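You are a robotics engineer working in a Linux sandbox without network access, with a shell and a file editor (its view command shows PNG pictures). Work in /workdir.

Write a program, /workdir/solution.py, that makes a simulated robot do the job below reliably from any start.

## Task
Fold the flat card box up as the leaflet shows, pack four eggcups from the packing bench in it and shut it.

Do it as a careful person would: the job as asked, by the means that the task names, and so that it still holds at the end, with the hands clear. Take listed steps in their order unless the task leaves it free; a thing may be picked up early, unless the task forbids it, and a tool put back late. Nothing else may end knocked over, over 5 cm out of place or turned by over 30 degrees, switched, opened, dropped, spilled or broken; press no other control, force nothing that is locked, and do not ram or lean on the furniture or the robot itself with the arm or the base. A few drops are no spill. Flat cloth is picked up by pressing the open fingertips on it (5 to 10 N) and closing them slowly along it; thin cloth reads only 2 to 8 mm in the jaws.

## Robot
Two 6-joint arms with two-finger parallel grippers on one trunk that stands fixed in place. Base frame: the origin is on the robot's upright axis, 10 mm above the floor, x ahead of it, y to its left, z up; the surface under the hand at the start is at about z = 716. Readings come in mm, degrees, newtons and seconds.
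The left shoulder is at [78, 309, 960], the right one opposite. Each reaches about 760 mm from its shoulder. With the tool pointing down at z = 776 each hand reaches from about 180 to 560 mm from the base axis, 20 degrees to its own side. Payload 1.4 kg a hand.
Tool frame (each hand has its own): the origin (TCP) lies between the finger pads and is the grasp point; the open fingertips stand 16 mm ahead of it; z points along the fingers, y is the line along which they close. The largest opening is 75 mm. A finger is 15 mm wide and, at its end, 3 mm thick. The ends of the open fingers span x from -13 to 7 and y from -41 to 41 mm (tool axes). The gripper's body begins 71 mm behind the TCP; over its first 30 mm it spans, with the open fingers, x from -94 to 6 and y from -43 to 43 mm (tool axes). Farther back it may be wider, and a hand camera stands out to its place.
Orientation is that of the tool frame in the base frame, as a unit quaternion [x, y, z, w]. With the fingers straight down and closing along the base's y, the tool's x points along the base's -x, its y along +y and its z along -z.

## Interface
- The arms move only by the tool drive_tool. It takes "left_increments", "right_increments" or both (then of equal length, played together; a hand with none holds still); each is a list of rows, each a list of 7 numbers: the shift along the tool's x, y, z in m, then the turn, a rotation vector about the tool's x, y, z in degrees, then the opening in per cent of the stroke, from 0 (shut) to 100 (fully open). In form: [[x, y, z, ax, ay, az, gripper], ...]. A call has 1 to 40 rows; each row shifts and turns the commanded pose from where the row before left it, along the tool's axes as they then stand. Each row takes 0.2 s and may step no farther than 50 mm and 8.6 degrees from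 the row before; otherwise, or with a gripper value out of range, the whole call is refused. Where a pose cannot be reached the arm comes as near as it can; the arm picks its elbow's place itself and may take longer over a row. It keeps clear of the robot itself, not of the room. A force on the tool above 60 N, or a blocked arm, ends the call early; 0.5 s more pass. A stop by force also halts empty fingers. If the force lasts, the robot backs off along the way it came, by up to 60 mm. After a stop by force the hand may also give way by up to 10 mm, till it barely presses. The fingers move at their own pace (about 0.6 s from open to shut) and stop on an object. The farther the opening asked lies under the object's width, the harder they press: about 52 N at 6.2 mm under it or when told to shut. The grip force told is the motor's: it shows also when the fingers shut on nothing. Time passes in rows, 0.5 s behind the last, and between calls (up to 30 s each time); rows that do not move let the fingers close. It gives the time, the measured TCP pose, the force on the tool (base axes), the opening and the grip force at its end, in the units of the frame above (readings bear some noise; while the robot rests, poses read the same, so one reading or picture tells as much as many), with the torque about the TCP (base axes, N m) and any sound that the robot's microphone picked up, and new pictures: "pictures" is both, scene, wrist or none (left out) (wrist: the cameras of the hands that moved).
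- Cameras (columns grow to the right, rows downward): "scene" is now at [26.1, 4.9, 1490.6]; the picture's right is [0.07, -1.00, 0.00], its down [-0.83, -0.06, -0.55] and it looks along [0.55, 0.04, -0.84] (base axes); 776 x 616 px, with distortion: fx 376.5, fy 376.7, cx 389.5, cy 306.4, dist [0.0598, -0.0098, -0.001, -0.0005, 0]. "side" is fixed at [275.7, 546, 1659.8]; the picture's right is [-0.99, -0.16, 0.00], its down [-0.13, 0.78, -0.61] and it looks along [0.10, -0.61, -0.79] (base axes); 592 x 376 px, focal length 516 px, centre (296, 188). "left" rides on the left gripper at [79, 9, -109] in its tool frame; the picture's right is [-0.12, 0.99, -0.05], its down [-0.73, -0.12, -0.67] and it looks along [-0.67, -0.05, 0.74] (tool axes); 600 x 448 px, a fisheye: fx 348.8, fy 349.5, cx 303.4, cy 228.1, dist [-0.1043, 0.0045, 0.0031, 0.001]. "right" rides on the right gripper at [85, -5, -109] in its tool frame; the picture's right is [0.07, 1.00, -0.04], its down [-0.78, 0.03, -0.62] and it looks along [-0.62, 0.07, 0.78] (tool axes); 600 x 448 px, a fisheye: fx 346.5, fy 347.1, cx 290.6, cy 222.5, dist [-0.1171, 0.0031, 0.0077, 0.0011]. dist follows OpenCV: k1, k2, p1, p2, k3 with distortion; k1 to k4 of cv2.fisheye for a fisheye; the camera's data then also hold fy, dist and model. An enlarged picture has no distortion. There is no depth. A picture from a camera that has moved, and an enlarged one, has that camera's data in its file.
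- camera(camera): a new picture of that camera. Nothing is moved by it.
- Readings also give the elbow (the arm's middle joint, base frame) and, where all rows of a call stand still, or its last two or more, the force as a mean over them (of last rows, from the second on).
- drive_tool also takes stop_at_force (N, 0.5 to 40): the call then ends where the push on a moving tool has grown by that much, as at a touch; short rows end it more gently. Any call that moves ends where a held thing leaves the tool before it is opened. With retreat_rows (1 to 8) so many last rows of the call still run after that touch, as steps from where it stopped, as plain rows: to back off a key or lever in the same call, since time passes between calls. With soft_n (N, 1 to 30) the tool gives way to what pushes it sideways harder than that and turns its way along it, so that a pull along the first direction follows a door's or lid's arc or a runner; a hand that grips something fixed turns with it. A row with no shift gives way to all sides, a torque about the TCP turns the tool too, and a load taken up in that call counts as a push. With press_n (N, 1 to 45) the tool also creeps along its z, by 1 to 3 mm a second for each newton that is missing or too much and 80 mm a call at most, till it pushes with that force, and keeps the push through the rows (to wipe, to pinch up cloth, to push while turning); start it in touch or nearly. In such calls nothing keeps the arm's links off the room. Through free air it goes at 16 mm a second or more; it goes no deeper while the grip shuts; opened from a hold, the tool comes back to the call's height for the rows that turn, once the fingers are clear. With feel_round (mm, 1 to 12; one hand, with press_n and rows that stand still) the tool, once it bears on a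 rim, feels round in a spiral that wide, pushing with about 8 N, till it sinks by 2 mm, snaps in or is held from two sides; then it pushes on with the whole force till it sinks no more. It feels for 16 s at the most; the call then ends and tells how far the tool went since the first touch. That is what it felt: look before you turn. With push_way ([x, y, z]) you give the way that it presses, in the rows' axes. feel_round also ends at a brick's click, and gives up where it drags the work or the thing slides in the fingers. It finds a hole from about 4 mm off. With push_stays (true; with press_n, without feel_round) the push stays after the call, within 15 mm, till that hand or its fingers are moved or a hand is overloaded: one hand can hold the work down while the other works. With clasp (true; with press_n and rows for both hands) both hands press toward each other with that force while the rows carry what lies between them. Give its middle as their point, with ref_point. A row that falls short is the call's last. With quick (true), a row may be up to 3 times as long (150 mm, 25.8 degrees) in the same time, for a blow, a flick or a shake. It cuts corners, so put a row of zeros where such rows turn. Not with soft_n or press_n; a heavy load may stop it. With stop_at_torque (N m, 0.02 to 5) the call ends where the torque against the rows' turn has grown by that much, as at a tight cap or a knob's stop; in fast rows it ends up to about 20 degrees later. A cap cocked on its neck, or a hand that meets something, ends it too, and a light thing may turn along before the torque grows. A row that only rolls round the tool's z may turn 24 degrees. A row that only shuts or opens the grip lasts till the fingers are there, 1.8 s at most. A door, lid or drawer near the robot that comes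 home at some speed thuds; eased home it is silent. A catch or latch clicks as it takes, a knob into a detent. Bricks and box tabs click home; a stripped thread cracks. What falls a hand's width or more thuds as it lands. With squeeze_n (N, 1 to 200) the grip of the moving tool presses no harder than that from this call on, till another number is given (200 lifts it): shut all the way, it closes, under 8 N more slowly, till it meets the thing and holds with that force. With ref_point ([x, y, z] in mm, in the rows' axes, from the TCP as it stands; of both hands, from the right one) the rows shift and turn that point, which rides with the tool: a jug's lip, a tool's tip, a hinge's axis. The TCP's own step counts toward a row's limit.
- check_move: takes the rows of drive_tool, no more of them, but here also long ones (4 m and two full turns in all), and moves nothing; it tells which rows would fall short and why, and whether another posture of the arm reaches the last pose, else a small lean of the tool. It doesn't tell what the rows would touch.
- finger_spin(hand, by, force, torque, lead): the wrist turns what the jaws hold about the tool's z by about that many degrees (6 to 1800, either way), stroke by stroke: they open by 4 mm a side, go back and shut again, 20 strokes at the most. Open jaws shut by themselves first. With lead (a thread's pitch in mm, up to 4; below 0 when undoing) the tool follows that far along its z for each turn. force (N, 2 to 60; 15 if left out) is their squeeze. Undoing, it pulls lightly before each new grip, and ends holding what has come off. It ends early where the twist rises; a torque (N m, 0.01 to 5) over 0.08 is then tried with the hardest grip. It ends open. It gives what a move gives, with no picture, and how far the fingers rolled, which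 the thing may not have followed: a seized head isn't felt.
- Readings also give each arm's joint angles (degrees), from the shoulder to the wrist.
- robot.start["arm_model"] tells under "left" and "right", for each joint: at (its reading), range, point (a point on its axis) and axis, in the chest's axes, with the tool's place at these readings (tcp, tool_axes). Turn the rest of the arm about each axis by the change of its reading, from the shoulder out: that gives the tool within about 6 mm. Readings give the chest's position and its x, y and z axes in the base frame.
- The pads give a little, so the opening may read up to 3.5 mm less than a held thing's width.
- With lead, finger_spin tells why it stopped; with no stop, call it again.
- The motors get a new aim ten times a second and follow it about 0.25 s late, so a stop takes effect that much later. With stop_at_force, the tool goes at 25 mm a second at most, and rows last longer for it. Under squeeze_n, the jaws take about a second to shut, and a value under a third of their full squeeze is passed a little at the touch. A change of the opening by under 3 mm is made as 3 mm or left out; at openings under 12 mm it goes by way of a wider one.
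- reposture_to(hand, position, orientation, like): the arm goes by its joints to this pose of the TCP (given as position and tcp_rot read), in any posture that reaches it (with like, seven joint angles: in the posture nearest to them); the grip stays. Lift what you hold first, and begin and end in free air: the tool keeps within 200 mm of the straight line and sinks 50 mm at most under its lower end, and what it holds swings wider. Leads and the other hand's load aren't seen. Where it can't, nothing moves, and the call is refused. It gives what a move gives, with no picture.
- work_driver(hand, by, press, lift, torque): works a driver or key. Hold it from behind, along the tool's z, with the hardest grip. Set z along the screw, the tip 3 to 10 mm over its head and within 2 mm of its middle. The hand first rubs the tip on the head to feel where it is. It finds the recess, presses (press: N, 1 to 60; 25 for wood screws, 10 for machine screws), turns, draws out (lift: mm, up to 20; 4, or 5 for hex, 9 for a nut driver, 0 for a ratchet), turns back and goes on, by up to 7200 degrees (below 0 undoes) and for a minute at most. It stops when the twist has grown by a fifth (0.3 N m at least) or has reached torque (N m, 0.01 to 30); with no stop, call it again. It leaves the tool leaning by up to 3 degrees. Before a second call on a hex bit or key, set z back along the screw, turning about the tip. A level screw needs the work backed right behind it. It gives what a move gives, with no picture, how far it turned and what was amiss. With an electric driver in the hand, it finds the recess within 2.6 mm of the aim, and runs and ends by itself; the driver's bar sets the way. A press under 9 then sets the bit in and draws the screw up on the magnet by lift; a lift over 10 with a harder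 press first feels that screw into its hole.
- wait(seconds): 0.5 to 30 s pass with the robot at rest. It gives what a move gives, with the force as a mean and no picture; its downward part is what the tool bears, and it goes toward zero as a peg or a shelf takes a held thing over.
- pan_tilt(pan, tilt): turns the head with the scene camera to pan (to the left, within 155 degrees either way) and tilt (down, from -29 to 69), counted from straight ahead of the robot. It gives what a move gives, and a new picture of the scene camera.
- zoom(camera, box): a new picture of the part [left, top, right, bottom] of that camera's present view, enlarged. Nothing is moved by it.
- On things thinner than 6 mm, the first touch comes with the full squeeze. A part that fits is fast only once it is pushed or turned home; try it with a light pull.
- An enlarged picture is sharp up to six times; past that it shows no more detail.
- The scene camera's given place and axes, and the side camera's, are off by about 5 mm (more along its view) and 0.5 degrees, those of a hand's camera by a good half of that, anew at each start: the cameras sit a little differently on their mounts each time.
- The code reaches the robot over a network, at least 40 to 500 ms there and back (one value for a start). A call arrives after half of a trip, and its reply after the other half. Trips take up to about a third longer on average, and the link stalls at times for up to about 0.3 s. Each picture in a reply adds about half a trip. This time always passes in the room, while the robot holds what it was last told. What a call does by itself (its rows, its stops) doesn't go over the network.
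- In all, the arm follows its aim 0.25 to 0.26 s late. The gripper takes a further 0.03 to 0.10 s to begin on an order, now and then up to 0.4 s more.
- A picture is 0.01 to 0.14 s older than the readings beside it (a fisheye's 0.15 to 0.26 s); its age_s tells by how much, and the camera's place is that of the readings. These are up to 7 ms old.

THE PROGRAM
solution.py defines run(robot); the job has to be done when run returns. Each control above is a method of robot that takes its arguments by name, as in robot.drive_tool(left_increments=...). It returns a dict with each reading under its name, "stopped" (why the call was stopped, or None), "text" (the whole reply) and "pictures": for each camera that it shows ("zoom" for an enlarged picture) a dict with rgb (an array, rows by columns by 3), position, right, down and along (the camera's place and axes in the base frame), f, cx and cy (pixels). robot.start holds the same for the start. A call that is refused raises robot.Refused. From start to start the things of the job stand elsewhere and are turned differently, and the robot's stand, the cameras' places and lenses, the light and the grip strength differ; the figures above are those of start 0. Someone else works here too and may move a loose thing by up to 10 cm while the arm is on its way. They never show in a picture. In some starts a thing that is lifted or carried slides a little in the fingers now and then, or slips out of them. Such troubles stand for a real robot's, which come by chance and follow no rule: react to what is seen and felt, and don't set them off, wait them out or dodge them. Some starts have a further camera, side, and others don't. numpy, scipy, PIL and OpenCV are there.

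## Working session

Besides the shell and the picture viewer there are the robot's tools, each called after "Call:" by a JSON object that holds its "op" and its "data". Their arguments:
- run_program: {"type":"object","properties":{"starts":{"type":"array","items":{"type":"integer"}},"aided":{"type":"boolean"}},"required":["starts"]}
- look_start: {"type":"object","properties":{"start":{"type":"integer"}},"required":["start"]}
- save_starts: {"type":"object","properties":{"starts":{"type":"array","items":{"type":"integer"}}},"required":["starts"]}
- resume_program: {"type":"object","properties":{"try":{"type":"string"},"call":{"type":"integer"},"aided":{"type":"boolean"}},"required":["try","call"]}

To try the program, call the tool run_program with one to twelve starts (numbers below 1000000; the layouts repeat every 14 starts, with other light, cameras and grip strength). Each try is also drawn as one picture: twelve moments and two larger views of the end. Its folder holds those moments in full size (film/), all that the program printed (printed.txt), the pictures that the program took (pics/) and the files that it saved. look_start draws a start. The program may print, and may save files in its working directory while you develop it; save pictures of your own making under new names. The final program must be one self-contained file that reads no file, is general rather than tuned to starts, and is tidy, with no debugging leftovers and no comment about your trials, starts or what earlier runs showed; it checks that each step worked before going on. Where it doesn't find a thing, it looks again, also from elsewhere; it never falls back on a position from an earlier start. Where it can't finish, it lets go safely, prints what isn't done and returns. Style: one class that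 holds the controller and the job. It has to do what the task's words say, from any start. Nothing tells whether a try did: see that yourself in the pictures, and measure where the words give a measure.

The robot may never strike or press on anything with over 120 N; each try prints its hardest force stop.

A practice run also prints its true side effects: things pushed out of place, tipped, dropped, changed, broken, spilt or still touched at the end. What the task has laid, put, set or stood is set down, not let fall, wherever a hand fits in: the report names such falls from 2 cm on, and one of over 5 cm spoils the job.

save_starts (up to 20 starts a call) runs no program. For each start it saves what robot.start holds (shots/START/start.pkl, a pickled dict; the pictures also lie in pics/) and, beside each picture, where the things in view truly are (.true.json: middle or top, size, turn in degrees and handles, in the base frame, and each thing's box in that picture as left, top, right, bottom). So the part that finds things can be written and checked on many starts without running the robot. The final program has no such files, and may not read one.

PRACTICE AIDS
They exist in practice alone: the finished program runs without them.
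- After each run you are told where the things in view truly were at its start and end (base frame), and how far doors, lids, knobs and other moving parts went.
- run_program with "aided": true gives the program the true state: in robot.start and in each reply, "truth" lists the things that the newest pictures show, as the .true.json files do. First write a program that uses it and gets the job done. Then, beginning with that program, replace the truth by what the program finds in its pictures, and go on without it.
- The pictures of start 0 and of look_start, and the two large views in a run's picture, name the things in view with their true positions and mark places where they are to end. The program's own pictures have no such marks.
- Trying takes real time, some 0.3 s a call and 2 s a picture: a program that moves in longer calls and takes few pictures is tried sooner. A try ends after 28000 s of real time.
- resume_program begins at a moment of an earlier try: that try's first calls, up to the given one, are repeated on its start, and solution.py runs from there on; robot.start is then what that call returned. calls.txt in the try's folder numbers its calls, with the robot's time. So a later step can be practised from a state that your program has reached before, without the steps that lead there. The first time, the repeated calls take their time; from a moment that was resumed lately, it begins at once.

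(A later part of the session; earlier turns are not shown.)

```bash
cd /workdir && ls && wc -l src/*.py
```

```text
a1.py
a10.py
a11.py
a12.py
a13.py
a14.py
a15.py
a16.py
a17.py
a18.py
a19.py
a2.py
a3.py
a4.py
a5.py
a6.py
a7.py
a8.py
a9.py
build.sh
cal4.npy
core.py
dev.py
dry.py
e1.py
e2.py
e3.py
e4.py
e5.py
e5_pack.py
e6.py
ed.py
feas.py
flat.py
geo.py
lg.sh
lib0.py
log.txt
mk.sh
mont.py
o1.py
o2.py
opt.py
pics
runs
shots
show.sh
solution.py
src
start0
sum.sh
tmp
  207 src/a_base.py
  141 src/b_kin.py
   96 src/c_move.py
  292 src/d_see.py
  465 src/e_act.py
  299 src/f_job.py
 1500 total
```

```bash
cd /workdir && cat src/a_base.py src/b_kin.py src/c_move.py
```

```text
"""Fold a flat mailer box as its leaflet shows, pack four eggcups in it and shut it.

Lengths are in mm, angles in degrees, forces in N.  The box frame has its origin on the bench under the
middle of the box's floor, X across the box (away from the robot), Y toward the front wall and Z up.
"""
import re
from collections import namedtuple
from contextlib import suppress
from itertools import product

import cv2
import numpy as np
from scipy.ndimage import map_coordinates
from scipy.spatial.distance import cdist
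from scipy.spatial.transform import Rotation

EX, EY, EZ = np.eye(3)
HANDS = ("left", "right")
OTHER = {"left": "right", "right": "left"}

# The arms.
JOINTS = [0, 1, 3, 4, 5, 6]                              # the readings that belong to real joints
STIFFNESS = np.radians([80, 80, 80, 10, 10, 10]) * 1000  # N mm per degree
FLEX = np.array([0.03, 0.03, 0.06, 0.45, 0.55, 0.55]) / 1000  # degrees per N mm that the readings don't show
GIVE = 23.0                                              # the most that a joint is told to give way
LAG = np.array([0.2, 0.7, 0.45, 0.3, 0.33, 0.3])         # how far friction keeps a joint behind its aim
SLACK = (np.r_[LAG, np.zeros(12)],                       # friction, sag and the aim's offset, with their doubt
         np.diag(np.r_[LAG / 2, LAG / 2, 4, 4, 4, 0.5, 0.5, 0.5] ** 2))
TIP = np.array([0.0, 0.0, 16.0])                         # between the fingertips, in the tool frame
STROKE = 75.0
SAFE = 75.0                                              # the height at which a hand clears all things
PRESS = 35.0
MOMENT, KEEP = 145.0, 0.55
CUP_HEIGHT, CUP_RADIUS = 34.0, 25.5

# A place on a hand's way: fingertips, tool axes, opening, and the force and torque to be exerted there.
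FREE = np.zeros(6)
Way = namedtuple("Way", "point axes grip force", defaults=(None, FREE))

# The flat blank.  Each panel: parent, a point of its crease, the crease's direction and its outline.
THICK = 3.0
PANELS = {
    "floor": (None, (0, 0), (1, 0), [(-81.5, -86.5), (81.5, -86.5), (81.5, 86.5), (-81.5, 86.5)]),
    "front": ("floor", (0, 86.5), (1, 0), [(-82, 86.5), (82, 86.5), (82, 138), (-82, 138)]),
    "rim": ("front", (0, 138), (1, 0), [(-78.5, 138), (78.5, 138), (78.5, 144.5), (-78.5, 144.5)]),
    "inner": ("rim", (0, 144.5), (1, 0), [(-78.5, 144.5), (78.5, 144.5), (75.3, 191.4), (61, 191.4), (59.5, 194.2),
                                          (29, 194.2), (27.5, 191.4), (-27.5, 191.4), (-29, 194.2),
                                          (-59.5, 194.2), (-61, 191.4), (-75.3, 191.4)]),
    "back": ("floor", (0, -86.5), (-1, 0), [(81, -86.5), (-81, -86.5), (-81, -137), (81, -137)]),
    "lid": ("back", (0, -137), (-1, 0), [(76.7, -137), (-76.7, -137), (-76.7, -299), (76.7, -299)]),
    "flap": ("lid", (0, -299), (-1, 0), [(71, -299), (-71, -299), (-60, -339), (60, -339)]),
}
for _name, _s in (("far", 1), ("near", -1)):
    for _part, _parent, _pivot, _axis, _outline in (
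            ("side", "floor", (81.5, 0), (0, -_s), [(81.5, 83), (81.5, -83), (131.7, -83), (131.7, 83)]),
            ("front ear", _name + " side", (107, 83), (1, 0),
             [(84, 83), (129.7, 83), (129.7, 122), (119.7, 141.4), (84, 141.4)]),
            ("back ear", _name + " side", (107, -83), (-1, 0),
             [(129.7, -83), (84, -83), (84, -141), (119.5, -141), (129.7, -121.5)]),
            ("wing", "lid", (77, -216), (0, -_s), [(77, -143), (77, -290.5), (118.6, -273.7), (118.6, -189),
                                                   (103, -161), (94, -151), (86, -145.5)])):
        PANELS[f"{_name} {_part}"] = (_parent, (_s * _pivot[0], _pivot[1]), _axis,
                                      [(_s * x, y) for x, y in _outline][::_s])
CREASES = list(PANELS)[1:]
FLAPS = {"far side": (0, 50.2), "near side": (180, 50.2), "far wing": (0, 41.6), "near wing": (180, 41.6),
         "inner": (90, 53.4), "flap": (-90, 40.0)}       # which way the free panels point, and their widths
SLOTS = [[(s * x, y) for x, y in [(26.5, 76.5), (26.5, 81.2), (62.2, 81.2), (62.2, 76.5)]][::s] for s in (1, -1)]

MAP_ORIGIN = np.array([120.0, -850.0])                   # the corner of the view of the bench from above

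# Where each unknown stands in the estimate.
ARM = {"left": np.arange(0, 45), "right": np.arange(45, 90)}
MOUNT = {"left": np.arange(90, 96), "right": np.arange(96, 102), "scene": np.arange(102, 108)}
BOX = np.arange(108, 112)                                # x, y, the bench's height, the turn
FOLD = {name: 112 + i for i, name in enumerate(CREASES)}
JITTER = 112 + len(CREASES) + np.arange(6)               # what is amiss with one picture's pose alone
UNKNOWNS = JITTER[-1] + 1


def unit(v):
    v = np.asarray(v, float)
    return v / np.maximum(np.linalg.norm(v, axis=-1, keepdims=True), 1e-12)


def skew(v):
    return np.array([[0, -v[2], v[1]], [v[2], 0, -v[0]], [-v[1], v[0], 0]])


def turn(vector):
    """The rotation matrix of a rotation vector."""
    angle = float(np.sqrt(np.dot(vector, vector)))
    if angle < 1e-9:
        return np.eye(3)
    k, t = skew(np.asarray(vector) / angle), np.radians(angle)
    return np.eye(3) + np.sin(t) * k + (1 - np.cos(t)) * k @ k


def turn_vector(matrix):
    return np.degrees(Rotation.from_matrix(matrix).as_rotvec())


def heading(angle):
    return np.array([np.cos(np.radians(angle)), np.sin(np.radians(angle)), 0.0])


def bearing(v):
    return float(np.degrees(np.arctan2(v[1], v[0])))


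def down(yaw, lean=0.0, toward=0.0):
    """Tool axes: fingers down with the camera looking along yaw, then leant so that they point toward a bearing."""
    return turn(lean * heading(toward - 90)) @ turn(yaw * EZ) @ np.diag([-1.0, 1.0, -1.0])


def project(picture, local):
    """The pixels of points that are given in a camera's own axes."""
    x, y, z = np.moveaxis(np.asarray(local, float), -1, 0)
    k = picture.get("dist")
    if picture.get("model") == "fisheye":
        r = np.hypot(x, y) + 1e-9
        t = np.minimum(np.arctan2(r, z), 1.5)
        s = t * (1 + k[0] * t ** 2 + k[1] * t ** 4 + k[2] * t ** 6 + k[3] * t ** 8) / r
        x, y = x * s, y * s
    else:
        x, y = x / np.maximum(z, 1e-3), y / np.maximum(z, 1e-3)
        if k is not None:
            r = np.minimum(x * x + y * y, 3)
            s = 1 + k[0] * r + k[1] * r ** 2 + k[4] * r ** 3
            x, y = (x * s + 2 * k[2] * x * y + k[3] * (r + 2 * x * x),
                    y * s + 2 * k[3] * x * y + k[2] * (r + 2 * y * y))
    return np.stack([picture["f"] * x + picture["cx"], picture.get("fy", picture["f"]) * y + picture["cy"]], -1)


def sample(image, pixels):
    """An image's values at pixels; NaN outside it."""
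    at = [pixels[..., 1], pixels[..., 0]]
    if image.ndim == 2:
        return map_coordinates(image, at, order=1, cval=np.nan)
    return np.stack([map_coordinates(image[..., i], at, order=1, cval=np.nan) for i in range(image.shape[2])], -1)


def branch(name):
    """A panel and all that hang on it."""
    return [name] + [leaf for child in CREASES if PANELS[child][0] == name for leaf in branch(child)]


def chart():
    """A map of the flat blank with two pixels to the mm that holds each panel's number, or -1."""
    image = np.full((1400, 600), -1, np.int32)
    for i, outline in [*enumerate(panel[3] for panel in PANELS.values()), *((-1, slot) for slot in SLOTS)]:
        cv2.fillPoly(image, [np.int32(np.round(2 * np.add(outline, (150, 350))))], i)
    return image


def panel_at(points, image=chart()):
    column, row = np.clip(np.round(2 * (points[..., :2] + (150, 350))), 0, (599, 1399)).astype(int).T
    return image[row, column]


def edge_samples(name):
    """Points along a flat panel's edges, the way out of it at each, and the crease that lies there, or -1."""
    points, outs = [], []
    for outline in [PANELS[name][3]] + (SLOTS if name == "floor" else []):
        corners = np.array([(*p, THICK / 2) for p in outline])
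        for a, b in zip(corners, np.roll(corners, -1, 0)):
            length = np.linalg.norm(b - a)
            for t in np.linspace(3, length - 3, int(length / 6)) if length > 8 else []:
                points.append(a + t * unit(b - a))
                outs.append(np.cross(unit(b - a), EZ))
    points, outs = np.array(points), np.array(outs)
    beyond = panel_at(points + outs)
    return points, outs, np.where(beyond < 0, -1, np.maximum(beyond, list(PANELS).index(name)) - 1)


EDGES = {name: edge_samples(name) for name in PANELS if name != "rim"}


class BoxPacker:
    """The controller of two soft arms, an estimate of arms, cameras and box, and the job itself."""

    def __init__(self, robot):
        self.robot = robot
        self.reply = robot.start
        self.model = {}
        for hand in HANDS:
            m, chest = robot.start["arm_model"][hand], np.array(robot.start["chest position"])
            self.model[hand] = dict(
                at=np.array(m["at"])[JOINTS], range=np.array(m["range"])[JOINTS],
                point=np.array(m["point"])[JOINTS] + chest, axis=unit(np.array(m["axis"])[JOINTS]),
                tcp=np.array(m["tcp"]) + chest, axes=Rotation.from_matrix(np.array(m["tool_axes"]).T).as_matrix())
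            self.model[hand]["range"][2, 0] = 20                         # the elbow stays bent
        spread = np.full(UNKNOWNS, 0.01)
        for hand in HANDS:
            spread[ARM[hand]] = [2.0] * 6 + [0.1, 0.15, 0.8] + [6.0] * 3 + [0.5] * 3 + ([1.0] * 3 + [0.3] * 3) * 5
            spread[MOUNT[hand]] = [3.0] * 3 + [0.3] * 3
        spread[MOUNT["scene"]] = [5, 5, 10, 0.5, 0.5, 0.5]
        spread[BOX] = [100, 100, 15, 30]
        self.state, self.doubt = np.zeros(UNKNOWNS), np.diag(spread ** 2)
        self.state[BOX] = (450, -150, 724, 0)
        self.goal = {hand: self.joints(hand) for hand in HANDS}          # where the joints are meant to be
        self.aim = {hand: self.read_pose(hand) for hand in HANDS}        # the pose that the robot was told
        self.lead = {hand: np.zeros(6) for hand in HANDS}                # which way each joint last turned
        self.slack = {hand: SLACK for hand in HANDS}
        self.force = {hand: FREE for hand in HANDS}
        self.cups, self.laden, self.clicks = [], False, 0
        self.grip = {hand: min(STROKE, self.reply[hand + "_opening"]) for hand in HANDS}

    # ------------------------------------------------------------------ kinematics

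    def chain(self, hand, q, flaws=None):
        """TCP and tool axes, then each joint's point and axis and each link's turn, at joint angles q."""
        m = self.model[hand]
        axes, shift, points, pivots, links = np.eye(3), np.zeros(3), [], [], []
        for i, (point, axis) in enumerate(zip(m["point"], m["axis"])):
            points.append(axes @ point + shift)
            pivots.append(axes @ axis)
            links.append(axes)
            step = turn(axis * (q[i] - m["at"][i]))
            if flaws is not None:
                shift = shift + axes @ flaws[i, :3]
                step = turn(flaws[i, 3:]) @ step
            shift, axes = shift + axes @ (point - step @ point), axes @ step
        return axes @ m["tcp"] + shift, axes @ m["axes"], np.array(points), np.array(pivots), links

    def weight_torques(self, hand, q):
        """Roughly what the arm's own weight loads its three pitch joints with, in N m."""
        _, axes, points, pivots, _ = self.chain(hand, q)
        centres = np.array([points[1] + points[2], points[2] + points[3], points[3] + points[5],
                            2 * points[5] + 40 * axes[:, 2]]) / 2
        weights, outward = np.array([14.0, 10.0, 8.0, 7.0]), skew(pivots[1]) @ EZ
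        return np.array([weights[j:] @ ((centres[j:] - points[j + 1]) @ outward) for j in range(3)]) / 1000

    def true_pose(self, hand, q):
        """Where the TCP truly is at readings q, by the estimate of the arm's errors."""
        errors = self.state[ARM[hand]]
        bent = q + errors[:6]
        bent[1:4] += errors[6:9] * self.weight_torques(hand, q)
        return self.chain(hand, bent, errors[9:].reshape(6, 6))[:2]

    def error_slopes(self, hand, q, point):
        """How a point that rides on the tool shifts and turns with each of the arm's errors (6 by 45)."""
        _, _, points, pivots, links = self.chain(hand, q)
        joints = np.vstack([np.radians(np.cross(pivots, point - points)).T, pivots.T])
        blocks = [joints, joints[:, 1:4] * self.weight_torques(hand, q)]
        for origin, link in zip(points, links):
            blocks.append(np.block([[link, -np.radians(skew(point - origin)) @ link], [np.zeros((3, 3)), link]]))
        return np.hstack(blocks)

    def solve(self, hand, point, axes, q=None, pose=None):
        """The joint angles that put the fingertips at point, with these axes as near as may be, and the miss."""
        m = self.model[hand]
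        low, high = (m["range"] + (0 if pose else (4, -4))).T
        if q is None:
            way = bearing(point - m["point"][0])
            roll = (way - bearing(np.cross(axes[:, 1], EZ) - axes[:, 0]) + 180) % 360 - 180
            q = np.array([way * m["axis"][0, 2], 45, 90, 40, 90, np.clip(roll, -110, 110) * m["axis"][0, 2]])
        for _ in range(25):
            tcp, now = (pose or self.true_pose)(hand, q)[:2]
            tip = tcp + now @ TIP
            miss = np.r_[point - tip, 30 * np.radians(turn_vector(axes @ now.T))]
            if np.linalg.norm(miss) < 0.02:
                break
            _, _, points, pivots, _ = self.chain(hand, q)
            slopes = np.vstack([np.cross(pivots, tip - points).T, 30 * pivots.T])
            for _ in range(3):
                step = np.degrees(np.linalg.solve(slopes.T @ slopes + np.eye(6), slopes.T @ miss))
                stuck = np.where(step < 0, q <= low, q >= high) & (step != 0)
                if not stuck.any():
                    break
                slopes[:, stuck] = 0
            last, q = q, np.clip(q + step / max(1, np.abs(step).max() / 25), low, high)
            if np.abs(q - last).max() < 0.003:
                break
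        return q, float(np.linalg.norm(miss))

    def read_pose(self, hand):
        return np.array(self.reply[hand + "_position"]), Rotation.from_quat(self.reply[hand + "_tcp_rot"]).as_matrix()

    def joints(self, hand):
        """The joints' readings, made finer by the reading of the tool's pose."""
        tcp, axes = self.read_pose(hand)
        rough = np.array(self.reply[hand + "_joint angles"])[JOINTS]
        return self.solve(hand, tcp + axes @ TIP, axes, rough, self.chain)[0]

    def posture(self, hand):
        """The joint angles without what the load has added to their readings."""
        return self.joints(hand) - FLEX * STIFFNESS * self.strain(hand)

    def tip(self, hand, q=None):
        """Where the fingertips truly are, and the tool's axes."""
        tcp, axes = self.true_pose(hand, self.posture(hand) if q is None else q)
        return tcp + axes @ TIP, axes

    def levers(self, hand, q):
        tcp, axes, points, pivots, _ = self.chain(hand, q)
        return np.hstack([np.cross(pivots, tcp + axes @ TIP - points), pivots])

    def strain(self, hand):
        """How far each joint is behind what it was told."""
        q, (tcp, axes) = self.joints(hand), self.aim[hand]
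        return self.solve(hand, tcp + axes @ TIP, axes, q, self.chain)[0] - q

    def felt(self, hand):
        """The force that the fingertips exert, from how far the soft joints have given way."""
        q, force = self.joints(hand), self.force[hand]
        give = self.levers(hand, q) / STIFFNESS[:, None]
        more = self.strain(hand) - self.slack_slopes(hand, q) @ self.slack[hand][0] - give @ force
        return force[:3] + np.linalg.lstsq(give[:, :3] / LAG[:, None], more / LAG, rcond=None)[0]

    @staticmethod
    def tool_balls(grip):
        """Balls (x, y, z, radius) that cover a hand in its tool frame: 24 for the gripper, then camera and wrist."""
        finger = [(0, 1, 10, 6), (-3, 2, -2, 8), (-3, 5, -18, 10), (-22, 5, -18, 10), (-6, 10, -36, 13),
                  (-34, 8, -36, 13), (-8, 12, -58, 16), (-44, 12, -58, 16), (-80, 12, -60, 16)]
        return np.array([(x, s * (y + grip / 2), z, r) for s in (1, -1) for x, y, z, r in finger]
                        + [(x, y, -82, 24) for x in (-10, -44, -78) for y in (-27, 27)]
                        + [(87, 0, -120, 24), (50, 0, -122, 12), (25, 0, -122, 12), (0, 0, -122, 12),
                           (-44, 0, -110, 34), (-44, 0, -145, 34), (-44, 0, -178, 34)], float)

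    def hang(self, axes):
        """How far the lowest part of a hand with these axes hangs below the middle of its fingertips."""
        balls = self.tool_balls(STROKE)
        return (balls[:, 3] - (balls[:, :3] - TIP) @ axes[2]).max()

    def balls(self, hand, q, grip, pose=None):
        """Balls that cover the hand and then the arm."""
        tcp, axes, points, pivots, _ = self.chain(hand, q)
        tcp, axes = pose or (tcp, axes)
        tool = self.tool_balls(grip)
        tool[:, :3] = tcp + tool[:, :3] @ axes.T
        neck = tcp + axes @ [-44, 0, -206]
        ahead = pivots[4] * np.sign(pivots[4] @ (points[4] - neck))
        above = np.cross(unit(points[3] - points[2]), pivots[2])
        arm = [(*neck + 30 * ahead, 36), (*neck + 65 * ahead, 40), (*(points[3] + points[4]) / 2, 36)]
        arm += [(*points[3] + t * (points[2] + 60 * above - points[3]), 43) for t in np.linspace(0, 1, 8)]
        arm += [(*points[2] + t * (points[1] - points[2]), 48) for t in np.linspace(0, 1, 7)]
        return np.vstack([tool, arm])

    @staticmethod
    def gap(first, second):
        return (np.linalg.norm(first[:, None, :3] - second[:, :3], axis=2) - first[:, None, 3] - second[:, 3]).min()

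    @staticmethod
    def trunk_gap(balls):
        """How far the hand keeps from the plate that carries the arms."""
        x, _, z, r = balls[:34].T
        return (np.hypot(np.maximum(x - 155, 0), np.maximum(z - 850, 0)) - r).min()

    # ------------------------------------------------------------------ motion

    def play(self, tracks, **options):
        """Drives the hands along steps of (joint angles, opening, force), leading friction and load by the aim."""
        for hand, other in OTHER.items():
            if other not in tracks and self.force[other][2] < -10:      # a hand that holds braces against the other
                tracks = {**tracks, other: [(self.goal[other], self.grip[other],
                                             np.r_[-0.6 * force[:2], self.force[other][2:]])
                                            for _, _, force in tracks[hand]]}
        rows = [(i, row) for i, step in enumerate(zip(*tracks.values())) for row in self.rows(dict(zip(tracks, step)))]
        for first in range(0, len(rows), 40):
            self.call("drive_tool", **options,
                      **{hand + "_increments": [row[hand] for _, row in rows[first:first + 40]] for hand in tracks})
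            trouble = self.reply["stopped"] or next((key for key in self.reply if "out of reach" in key), None)
            if trouble:
                for hand in tracks:
                    self.aim[hand], self.goal[hand], self.force[hand] = self.read_pose(hand), self.joints(hand), FREE
                    self.slack[hand] = (self.slack[hand][0] * np.repeat((1, 1, 0), 6), SLACK[1] / 4)
                if "held thing" not in trouble:
                    raise RuntimeError(f"a move was cut short: {trouble}")
                done = rows[min(first + int(re.search(r"\d+", trouble)[0]), len(rows)) - 1][0]
                return self.play({hand: track[done + 1:] or track[-1:] for hand, track in tracks.items()}, **options)

    def rows(self, step):
        """The robot's rows that take the hands on to a step."""
        moves = {}
        for hand, (q, grip, force) in step.items():
            self.lead[hand] = np.clip(self.lead[hand] + 12 * (q - self.goal[hand]), -1, 1)
            self.goal[hand], self.grip[hand], self.force[hand] = q, grip, force
            torques = self.levers(hand, q) @ force
            torques /= max(1, np.abs(torques / STIFFNESS).max() / GIVE)
            told = q + self.slack_slopes(hand, q) @ self.slack[hand][0] + torques * (1 / STIFFNESS + FLEX)
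            told = np.clip(told, *(self.model[hand]["range"] + (3, -3)).T)
            (start, was), self.aim[hand] = self.aim[hand], self.chain(hand, told)[:2]
            moves[hand] = (was.T @ (self.aim[hand][0] - start), turn_vector(was.T @ self.aim[hand][1]))
        parts = 1 + int(np.max(np.linalg.norm(list(moves.values()), axis=2) / (49, 8.5)))
        return [{hand: np.r_[shift @ turn(spin * i / parts) / parts / 1000, spin / parts,
                             100 * self.grip[hand] / STROKE].tolist() for hand, (shift, spin) in moves.items()}
                for i in range(parts)]

    def call(self, control, **arguments):
        reply = getattr(self.robot, control)(**arguments)
        self.clicks += "".join(re.findall(r"heard.*", reply["text"])).count("click")
        if "left_position" in reply:
            self.reply = reply
        return reply

    def move(self, ways, pace=20.0, **options):
        """Takes the hands through their lists of ways in straight lines, in step, by pace mm a row."""
        tracks = {hand: [] for hand in ways}
        last = {hand: Way(*self.tip(hand, self.goal[hand]), self.grip[hand], self.force[hand]) for hand in ways}
        for k in range(max(len(w) for w in ways.values())):
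            ahead = {hand: w[min(k, len(w) - 1)] for hand, w in ways.items()}
            spins = {hand: turn_vector(last[hand].axes.T @ way.axes) for hand, way in ahead.items()}
            parts = 1 + int(max(max(np.linalg.norm(way.point - last[hand].point) / pace,
                                    np.linalg.norm(spins[hand]) / min(7.0, pace)) for hand, way in ahead.items()))
            for hand, way in ahead.items():
                old, q = last[hand], tracks[hand][-1][0] if tracks[hand] else self.goal[hand]
                way = way._replace(grip=old.grip if way.grip is None else way.grip)
                for t in np.arange(1, parts + 1) / parts:
                    q, miss = self.solve(hand, old.point + t * (way.point - old.point),
                                         old.axes @ turn(t * spins[hand]), q)
                    if miss > 3:
                        raise RuntimeError(f"the {hand} hand cannot reach {way.point.round()}")
                    tracks[hand].append((q, way.grip, old.force + t * (way.force - old.force)))
                last[hand] = way
        self.play(tracks, **options)

    def swing(self, hand, way):
        """Takes a hand through free air by its joints, without letting it dip."""
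        start, (end, miss) = self.goal[hand], self.solve(hand, way.point, way.axes)
        if miss > 3:
            raise RuntimeError(f"the {hand} hand cannot reach {way.point.round()}")
        path = np.linspace(start, end, 3 + int(np.abs((end - start) / [4, 4, 5, 6, 6, 7]).max()))
        poses = [self.tip(hand, q) for q in path]
        heights = np.array([point[2] - self.hang(axes) for point, axes in poses])
        lifts = np.maximum(np.linspace(heights[0], heights[-1], len(path)) - heights, 0)
        self.play({hand: [(self.solve(hand, point + lift * EZ, axes, q)[0],
                           self.grip[hand] if way.grip is None else way.grip, FREE)
                          for q, (point, axes), lift in zip(path, poses, lifts)][1:]})
        self.gauge_slack(hand)

    def slack_slopes(self, hand, q):
        """How the joints' shortfall in free air grows with their friction, their sag and the aim's offset."""
        _, _, points, pivots, _ = self.chain(hand, q)
        twists = np.vstack([np.radians(np.cross(pivots, (400, 0, 760) - points)).T, pivots.T])
        return np.hstack([np.diag(self.lead[hand]), np.eye(6), np.linalg.inv(twists)])

    def gauge_slack(self, hand):
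        """Learns from the shortfall that a move through free air has left."""
        q, (slack, doubt) = self.goal[hand], self.slack[hand]
        slopes, scatter = self.slack_slopes(hand, q), np.linalg.inv(self.levers(hand, q).T) * np.repeat((30, 0.15), 3)
        gain = doubt @ slopes.T @ np.linalg.inv(slopes @ doubt @ slopes.T + scatter @ scatter.T + 0.02 * np.eye(6))
        self.slack[hand] = (slack + gain @ (self.strain(hand) - slopes @ slack),
                            doubt - gain @ slopes @ doubt + SLACK[1] / 400)
```

```bash
cd /workdir && cat src/d_see.py
```

```text
    # ------------------------------------------------------------------ the estimate

    def frames(self, state=None):
        """For each panel, the turn and shift that take points of the flat blank to the room."""
        state = self.state if state is None else state
        frames = {"floor": (turn(state[BOX[3]] * EZ), state[BOX[:3]])}
        for name in CREASES:
            parent, pivot, axis, _ = PANELS[name]
            pivot, step = np.array([*pivot, THICK / 2]), turn(np.array([*axis, 0]) * state[FOLD[name]])
            axes, shift = frames[parent]
            frames[name] = (axes @ step, shift + axes @ (pivot - step @ pivot))
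        return frames

    def spot(self, x, y, z=0.0):
        """A point of the box frame in the room."""
        return self.state[BOX[:3]] + turn(self.state[BOX[3]] * EZ) @ [x, y, z]

    def shoot(self, camera, box=None, head=None):
        """A new picture, with what is needed to tell where it was truly taken from."""
        if box is not None:
            picture = self.call("zoom", camera=camera, box=[int(v) for v in box])["pictures"]["zoom"]
        elif head is not None:
            picture = self.call("pan_tilt", pan=head[0], tilt=head[1])["pictures"][camera]
        else:
            picture = self.call("camera", camera=camera)["pictures"][camera]
        place = np.array(picture["position"], float)
        axes = Rotation.from_matrix(np.array([picture["right"], picture["down"], picture["along"]]).T).as_matrix()
        picture = dict(picture, camera=camera, told=(place, axes))
        if camera in HANDS:
            tcp, tool = self.read_pose(camera)
            picture.update(q=self.posture(camera), told=(tool.T @ (place - tcp), tool.T @ axes))
        picture["arms"] = {hand: (self.posture(hand), self.reply[hand + "_opening"]) for hand in HANDS}
        return picture

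    def eye(self, picture):
        """A picture's true place and axes, and how these shift and turn with the unknowns."""
        camera, (place, axes) = picture["camera"], picture["told"]
        error = self.state[MOUNT[camera]] + self.state[JITTER]
        place, axes = place + axes @ error[:3], axes @ turn(error[3:])
        slopes = np.zeros((6, UNKNOWNS))
        if camera in HANDS:
            tcp, tool = self.true_pose(camera, picture["q"])
            place, axes = tcp + tool @ place, tool @ axes
            slopes[:, ARM[camera]] = self.error_slopes(camera, picture["q"], place)
        slopes[:, MOUNT[camera]] = slopes[:, JITTER] = np.kron(np.eye(2), axes)
        return place, axes, slopes

    def pixels(self, picture, points):
        place, axes, _ = self.eye(picture)
        return project(picture, (points - place) @ axes)

    def pixel_slopes(self, picture, points, owners=None):
        """How the pixels of points move with the unknowns (points by 2 by unknowns); owners names their panels."""
        place, axes, slopes = self.eye(picture)
        rays = points - place
        lens = np.stack([project(picture, (rays + e / 2) @ axes) - project(picture, (rays - e / 2) @ axes)
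                         for e in np.eye(3)], -1)
        moves = np.radians(np.cross(rays[:, :, None], slopes[None, 3:], axis=1)) - slopes[:3]
        if owners is not None:
            moves[:, :, BOX[:3]] += np.eye(3)
            moves[:, :, BOX[3]] += np.radians(np.cross(EZ, points - self.state[BOX[:3]]))
            for name, (turned, shift) in list(self.frames().items())[1:]:
                riders = np.isin(owners, branch(name))
                pivot, axis = turned @ [*PANELS[name][1], THICK / 2] + shift, turned @ [*PANELS[name][2], 0]
                moves[riders, :, FOLD[name]] = np.radians(np.cross(axis, points[riders] - pivot))
        return lens @ moves

    def correct(self, prior, slopes, misses, weights):
        """One step from the present estimate to the best fit of prior and misses; gives the doubt that is left."""
        root = np.linalg.cholesky(self.doubt + 1e-9 * np.eye(UNKNOWNS))
        scaled = (slopes * np.sqrt(weights)[:, None]) @ root
        doubt = root @ np.linalg.inv(np.eye(UNKNOWNS) + scaled.T @ scaled) @ root.T
        self.state = prior + doubt @ slopes.T @ (weights * (misses + slopes @ (self.state - prior)))
        return (doubt + doubt.T) / 2

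    def forget(self, unknowns, spreads, values=None):
        self.doubt[unknowns], self.doubt[:, unknowns] = 0, 0
        self.doubt[unknowns, unknowns] = np.square(spreads)
        if values is not None:
            self.state[unknowns] = values

    def arm_balls(self, picture):
        """The balls of both arms that may hide things in a picture."""
        if "balls" not in picture:
            balls = [self.balls(hand, q, grip, self.true_pose(hand, q)) for hand, (q, grip) in picture["arms"].items()]
            picture["balls"] = np.vstack([b[:24] if hand == picture["camera"] else b for hand, b in zip(HANDS, balls)])
        return picture["balls"]

    def behind_arms(self, picture, place, points):
        balls = self.arm_balls(picture)
        centres, reach = balls[:, :3] - place, np.linalg.norm(points - place, axis=1)[:, None]
        along = unit(points - place) @ centres.T
        return ((np.sum(centres ** 2, 1) - along ** 2 < (1.15 * balls[:, 3] + 3) ** 2)
                & (along > 0) & (along < reach + 10)).any(1)

    def outline(self, picture, place, state, names):
        """The card's edges in view, where a face that looks upward ends: points, the ways off it, and panels."""
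        frames, folds = self.frames(state), np.r_[state[list(FOLD.values())], 90]
        points, outs, tangents, owners = [], [], [], []
        for name in (name for name in EDGES if name in names):
            (middle, out, crease), (axes, shift) = EDGES[name], frames[name]
            sharp = np.abs(folds[crease]) > 40
            middle, out = middle[sharp] @ axes.T + shift, out[sharp] @ axes.T
            face = axes[:, 2] * np.sign((place - shift - THICK / 2 * axes[:, 2]) @ axes[:, 2]) + 0 * out
            on_end = (np.sum((place - middle) * out, 1) > 0) & (out[:, 2] > face[:, 2]) & (out[:, 2] > 0.3)
            for chosen, side, way in ((~on_end & (face[:, 2] > 0.3), 1, out), (on_end, 1, face), (on_end, -1, -face)):
                points.append((middle + side * THICK / 2 * face)[chosen])
                outs.append(way[chosen])
                tangents.append(np.cross(out, face)[chosen])
                owners += [name] * chosen.sum()
        points, outs, tangents, owners = np.vstack(points), np.vstack(outs), np.vstack(tangents), np.array(owners)
        hidden = self.behind_arms(picture, place, points)
        for i, (name, (axes, shift)) in enumerate(frames.items()):
            start, end = (points + 0.4 * outs - shift) @ axes, (place - shift) @ axes
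            for level in (0, THICK):
                t = (level - start[:, 2]) / (end[2] - start[:, 2] + 1e-9)
                hidden |= (t > 1e-3) & (t < 1) & (panel_at(start + t[:, None] * (end - start)) == i) & (owners != name)
        return points[~hidden], outs[~hidden], tangents[~hidden], owners[~hidden]

    def edge_pixels(self, picture, state, names):
        """The edges in view as points, panels, pixels and the picture's directions from light to dark."""
        place, axes, _ = self.eye(picture)
        points, outs, tangents, owners = self.outline(picture, place, state, names)
        at, off, along = (project(picture, (points + step - place) @ axes) for step in (0, outs, tangents))
        across = unit((along - at)[:, ::-1] * (1, -1))
        across *= np.sign(np.sum((off - at) * across, 1))[:, None]
        inside = ((at > 4) & (at < np.array(picture["rgb"].shape[1::-1]) - 5)).all(1)
        inside &= unit(points - place) @ axes[:, 2] > 0.6
        return points[inside], owners[inside], at[inside], across[inside]

    @staticmethod
    def drops(picture, at, across, span):
        """Steps of up to span pixels across each edge, and how much the picture's red falls at each of them."""
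        steps = np.arange(-span - 1.5, span + 1.6, 0.25)
        profile = sample(cv2.GaussianBlur(picture["rgb"][..., 0].astype(np.float32), (0, 0), 0.9),
                         at[:, None] + steps[:, None] * across[:, None])
        return steps[6:-6], np.nan_to_num(profile[:, :-12] - profile[:, 12:])

    def fit(self, picture, names=PANELS):
        """Corrects the estimate by the card's edges in a picture; gives how many were found, of how many."""
        self.forget(JITTER, np.repeat((0.8, 0.2) if picture["camera"] in HANDS else (0.2, 0.02), 3), 0)
        prior = self.state.copy()
        for span in (24, 16, 10, 6, 4, 3):
            points, owners, at, across = self.edge_pixels(picture, self.state, names)
            if len(points) < 20:
                self.state = prior
                return 0, len(points)
            slopes = np.einsum("ni,niu->nu", across, self.pixel_slopes(picture, points, owners))
            limit = np.minimum(span, 3 + 3 * np.sqrt(np.sum(slopes @ self.doubt * slopes, 1)))
            steps, drop = self.drops(picture, at, across, span)
            drop *= np.abs(steps) <= limit[:, None]
            misses = steps[drop.argmax(1)]
            found = (drop.max(1) > 12) & (np.abs(misses) < limit - 0.3)
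            guess, left = self.state, misses
            for scale in (span, span / 2, span / 4, span / 4):
                self.state = guess
                doubt = self.correct(prior, slopes, misses, found / (1 + (left / scale) ** 2) ** 2 / (2 * scale) ** 2)
                left = misses - slopes @ (self.state - guess)
        good = int(np.sum(found & (np.abs(left) < 1.5)))
        self.last = (at + misses[:, None] * across, found & (np.abs(left) < 1.5), at, self.state[JITTER].copy())
        if good < max(20, 0.4 * len(points)):
            self.state = prior
            return 0, len(points)
        self.doubt, self.state[JITTER] = doubt, 0
        return good, len(points)

    def support(self, pictures, unknowns, values, names):
        """How well the pictures bear out the edges of some panels, were some unknowns to have these values."""
        state, total = self.state.copy(), 0
        state[unknowns] = values
        for picture in pictures:
            _, _, at, across = self.edge_pixels(picture, state, names)
            steps, drop = self.drops(picture, at, across, 3)
            total += np.sum((np.minimum(drop / 25, 1) * (1 - (steps / 5) ** 2)).max(1, initial=0) - 0.4)
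        return total

    def measure(self, cameras, folds):
        """Measures the box's place and the folds that were worked on, each given as (least, likely, most)."""
        pictures = [self.overview() if camera == "scene" else self.shoot(camera) for camera in cameras]
        still = set(PANELS).difference(*map(branch, folds))
        self.forget([FOLD[name] for name in folds], 3, [likely for _, likely, _ in folds.values()])
        self.forget([FOLD[name] for name in still & FOLD.keys()], 1.5)
        self.forget(BOX[[0, 1, 3]], (6, 6, 2.5))
        doubt = self.doubt.copy()
        if not sum(self.fit(picture, still)[0] for picture in pictures):
            return False
        for name, (least, likely, most) in folds.items():
            names = set(branch(name)).difference(*map(branch, folds.keys() & branch(name)[1:]))
            self.state[FOLD[name]] = max(np.arange(least, most + 1, 2.5), key=lambda angle:
                                         self.support(pictures, FOLD[name], angle, names) - abs(angle - likely) / 30)
        self.doubt = doubt
        return sum(self.fit(picture)[0] for picture in pictures) > 40

    def gauge_mount(self, hand):
        """Corrects a hand camera's place on its bracket by where it sees the fingertips over the card."""
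        ahead = bearing(self.spot(0, 0) - self.model[hand]["point"][0]) - self.state[BOX[3]]
        self.visit(hand, self.way(32 * EZ - 50 * heading(ahead) - 10 * EY, down(ahead, 20, ahead), STROKE))
        whole = self.shoot(hand)
        for side in (1, -1):
            tcp, tool = self.true_pose(hand, whole["q"])
            apex = (tcp + tool @ [6.5, side * (self.reply[hand + "_opening"] / 2 + 1.5), TIP[2]])[None]
            picture = self.shoot(hand, np.tile(self.pixels(whole, apex)[0], 2) + (-52, -39, 52, 39))
            light = cv2.GaussianBlur(picture["rgb"][..., 0], (0, 0), 2)
            _, labels = cv2.connectedComponents(np.uint8(light < np.mean(np.percentile(light, (3, 70)))))
            rows, columns = np.nonzero(labels == np.bincount(labels[-1], minlength=2)[1:].argmax() + 1)
            if len(rows) < 2000:
                continue
            miss = (columns[rows < rows.min() + 15].mean(), rows.min()) - self.pixels(picture, apex)[0]
            slopes = self.pixel_slopes(picture, apex)[0]
            slopes[:, np.r_[ARM[hand], JITTER]] = 0
            if np.linalg.norm(miss) < 200:
                self.doubt = self.correct(self.state, slopes, miss, np.full(2, 1 / 16))

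    def bench_map(self, picture, lift=0.0, corner=MAP_ORIGIN, shape=(400, 800), step=2.0):
        """The picture as seen from straight above; the pixel at row r and column c shows corner + step (r, c)."""
        grid = corner + step * np.moveaxis(np.indices(shape), 0, -1)
        at = self.pixels(picture, np.dstack([grid, np.full(shape, self.state[BOX[2]] + lift)])).astype(np.float32)
        return cv2.remap(picture["rgb"].astype(np.float32), at[..., 0], at[..., 1], cv2.INTER_LINEAR)

    def corners(self):
        """The corners of each panel in the room."""
        return [np.array([(*p, THICK / 2) for p in PANELS[name][3]]) @ axes.T + shift
                for name, (axes, shift) in self.frames().items()]

    def find_box(self, picture):
        """Sets the box's place to where its shape best fits a light, yellow patch; gives that fit."""
        view, eye, middle = self.bench_map(picture), self.eye(picture)[0], self.spot(0, 0)
        yellow = cv2.copyMakeBorder(np.clip(1.5 * view[..., 0] - view[..., 2] - 0.3 * view[..., 1], 0, None),
                                    170, 170, 170, 170, cv2.BORDER_REPLICATE)
        fits = []
        for angle in np.arange(-60, 60.1, 2.5):
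            self.state[BOX[3]], shape = angle, np.zeros((381, 381), np.float32)
            for corners in self.corners():
                shadow = eye + (corners - eye) * (middle[2] - eye[2]) / (corners[:, 2:] - eye[2])
                cv2.fillPoly(shape, [np.int32(np.round((shadow - middle)[:, 1::-1] / 2)) + 190], 1)
            kernel = shape - cv2.GaussianBlur(shape, (0, 0), 6)
            _, score, _, at = cv2.minMaxLoc(cv2.matchTemplate(yellow, 2 * kernel / np.abs(kernel).sum(), cv2.TM_CCORR))
            fits.append((score, *MAP_ORIGIN + 2 * (np.array(at[::-1]) + 20), angle))
        self.forget(BOX[[0, 1, 3]], (30, 30, 5), max(fits)[1:])
        return max(fits)[0]

    def overview(self):
        """An enlarged picture of the box from the head."""
        at = self.pixels(self.scene, np.vstack(self.corners()))
        half = max(np.ptp(at, axis=0) / (2, 1.6)) + 22
        return self.shoot("scene", np.tile((at.min(0) + at.max(0)) / 2, 2) + half * np.array([-1, -0.8, 1, 0.8]))

    def find_paper(self, picture):
        """The places that white things such as the leaflet cover: as light as the card, but bluer."""
        view = cv2.blur(self.bench_map(picture), (3, 3))[::4, ::4]
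        card = sample(picture["rgb"].astype(float), self.pixels(picture, self.spot(0, 0)[None]))[0]
        white = (view[..., 1] > 0.8 * card[1]) & (view[..., 2] * card[0] > 1.15 * card[2] * view[..., 0])
        places = MAP_ORIGIN + 8 * np.argwhere(cv2.morphologyEx(np.uint8(white), cv2.MORPH_OPEN, np.ones((3, 3))))
        return np.vstack([places[places[:, 0] > 400], (1000, 0)])

    def find_cups(self, picture, middle=(480, 100), half=400):
        """The feet of the eggcups about a place, the clearest first.  Each shows as a light ring with a dark inside."""
        def shifted(image, by):
            return np.roll(image, -np.round(by[:2]).astype(int), (0, 1))

        corner = np.subtract(middle[:2], half)
        view = self.bench_map(picture, CUP_HEIGHT, corner, (2 * half, 2 * half), 1.0)
        light, rings = np.log(cv2.GaussianBlur(view[..., 1:].mean(2), (0, 0), 1.2) + 20), np.zeros((4, *view.shape[:2]))
        for out in map(heading, range(0, 360, 10)):
            ridge = np.clip(light - np.maximum(shifted(light, -6 * out) + 0.05, shifted(light, 5 * out)), -0.05, 0.2)
            rings += [shifted(ridge, radius * out) / (36 * 0.2) for radius in (20, 21.5, 23, 24.5)]
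        score, cups = cv2.GaussianBlur(rings.max(0), (0, 0), 1), []
        while score.max() > 0.3:
            at = np.unravel_index(score.argmax(), score.shape)
            self.scores = getattr(self, "scores", []) + [score.max()]  # DEV
            cups.append(np.r_[corner + at, self.state[BOX[2]]])
            cv2.circle(score, (int(at[1]), int(at[0])), 40, 0, -1)
        self.rest = score.max()  # DEV
        return cups

    def find_edge(self, picture, inward, middle, least):
        """The nearest strong, straight change of colour beyond the eggcups, as (inward normal, offset)."""
        light, edges = np.log(picture["rgb"] + 20.0), []
        for normal in map(heading, inward + np.arange(-15, 15.1, 1)):
            offsets = min(cup @ normal for cup in self.cups) - np.arange(10, 400, 2)
            along = np.cross(EZ, normal)
            points = (offsets[:, None, None] * normal + (middle @ along + np.arange(-200, 200, 4)[:, None]) * along
                      + self.state[BOX[2]] * EZ)
            strips = sample(light, self.pixels(picture, points)).reshape(len(offsets), 10, -1, 3).mean(2)
            sums = np.cumsum(np.nan_to_num(strips, nan=3), 0)
            steps = np.median(np.linalg.norm(sums[12:] - 2 * sums[6:-6] + sums[:-12], axis=2), 1) / 6
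            edges += [(step, offset - middle @ normal, normal, offset) for step, offset in zip(steps, offsets[6:] - 1)]
        least = min(least, 0.8 * max(edge[0] for edge in edges))
        strong = [edge for edge in edges if edge[0] > least]
        nearest = max(edge[1] for edge in strong)
        self.rest = max((edge for edge in strong if edge[1] > nearest - 20), key=lambda edge: edge[0])[0]  # DEV
        return max((edge for edge in strong if edge[1] > nearest - 20), key=lambda edge: edge[0])[2:]
```

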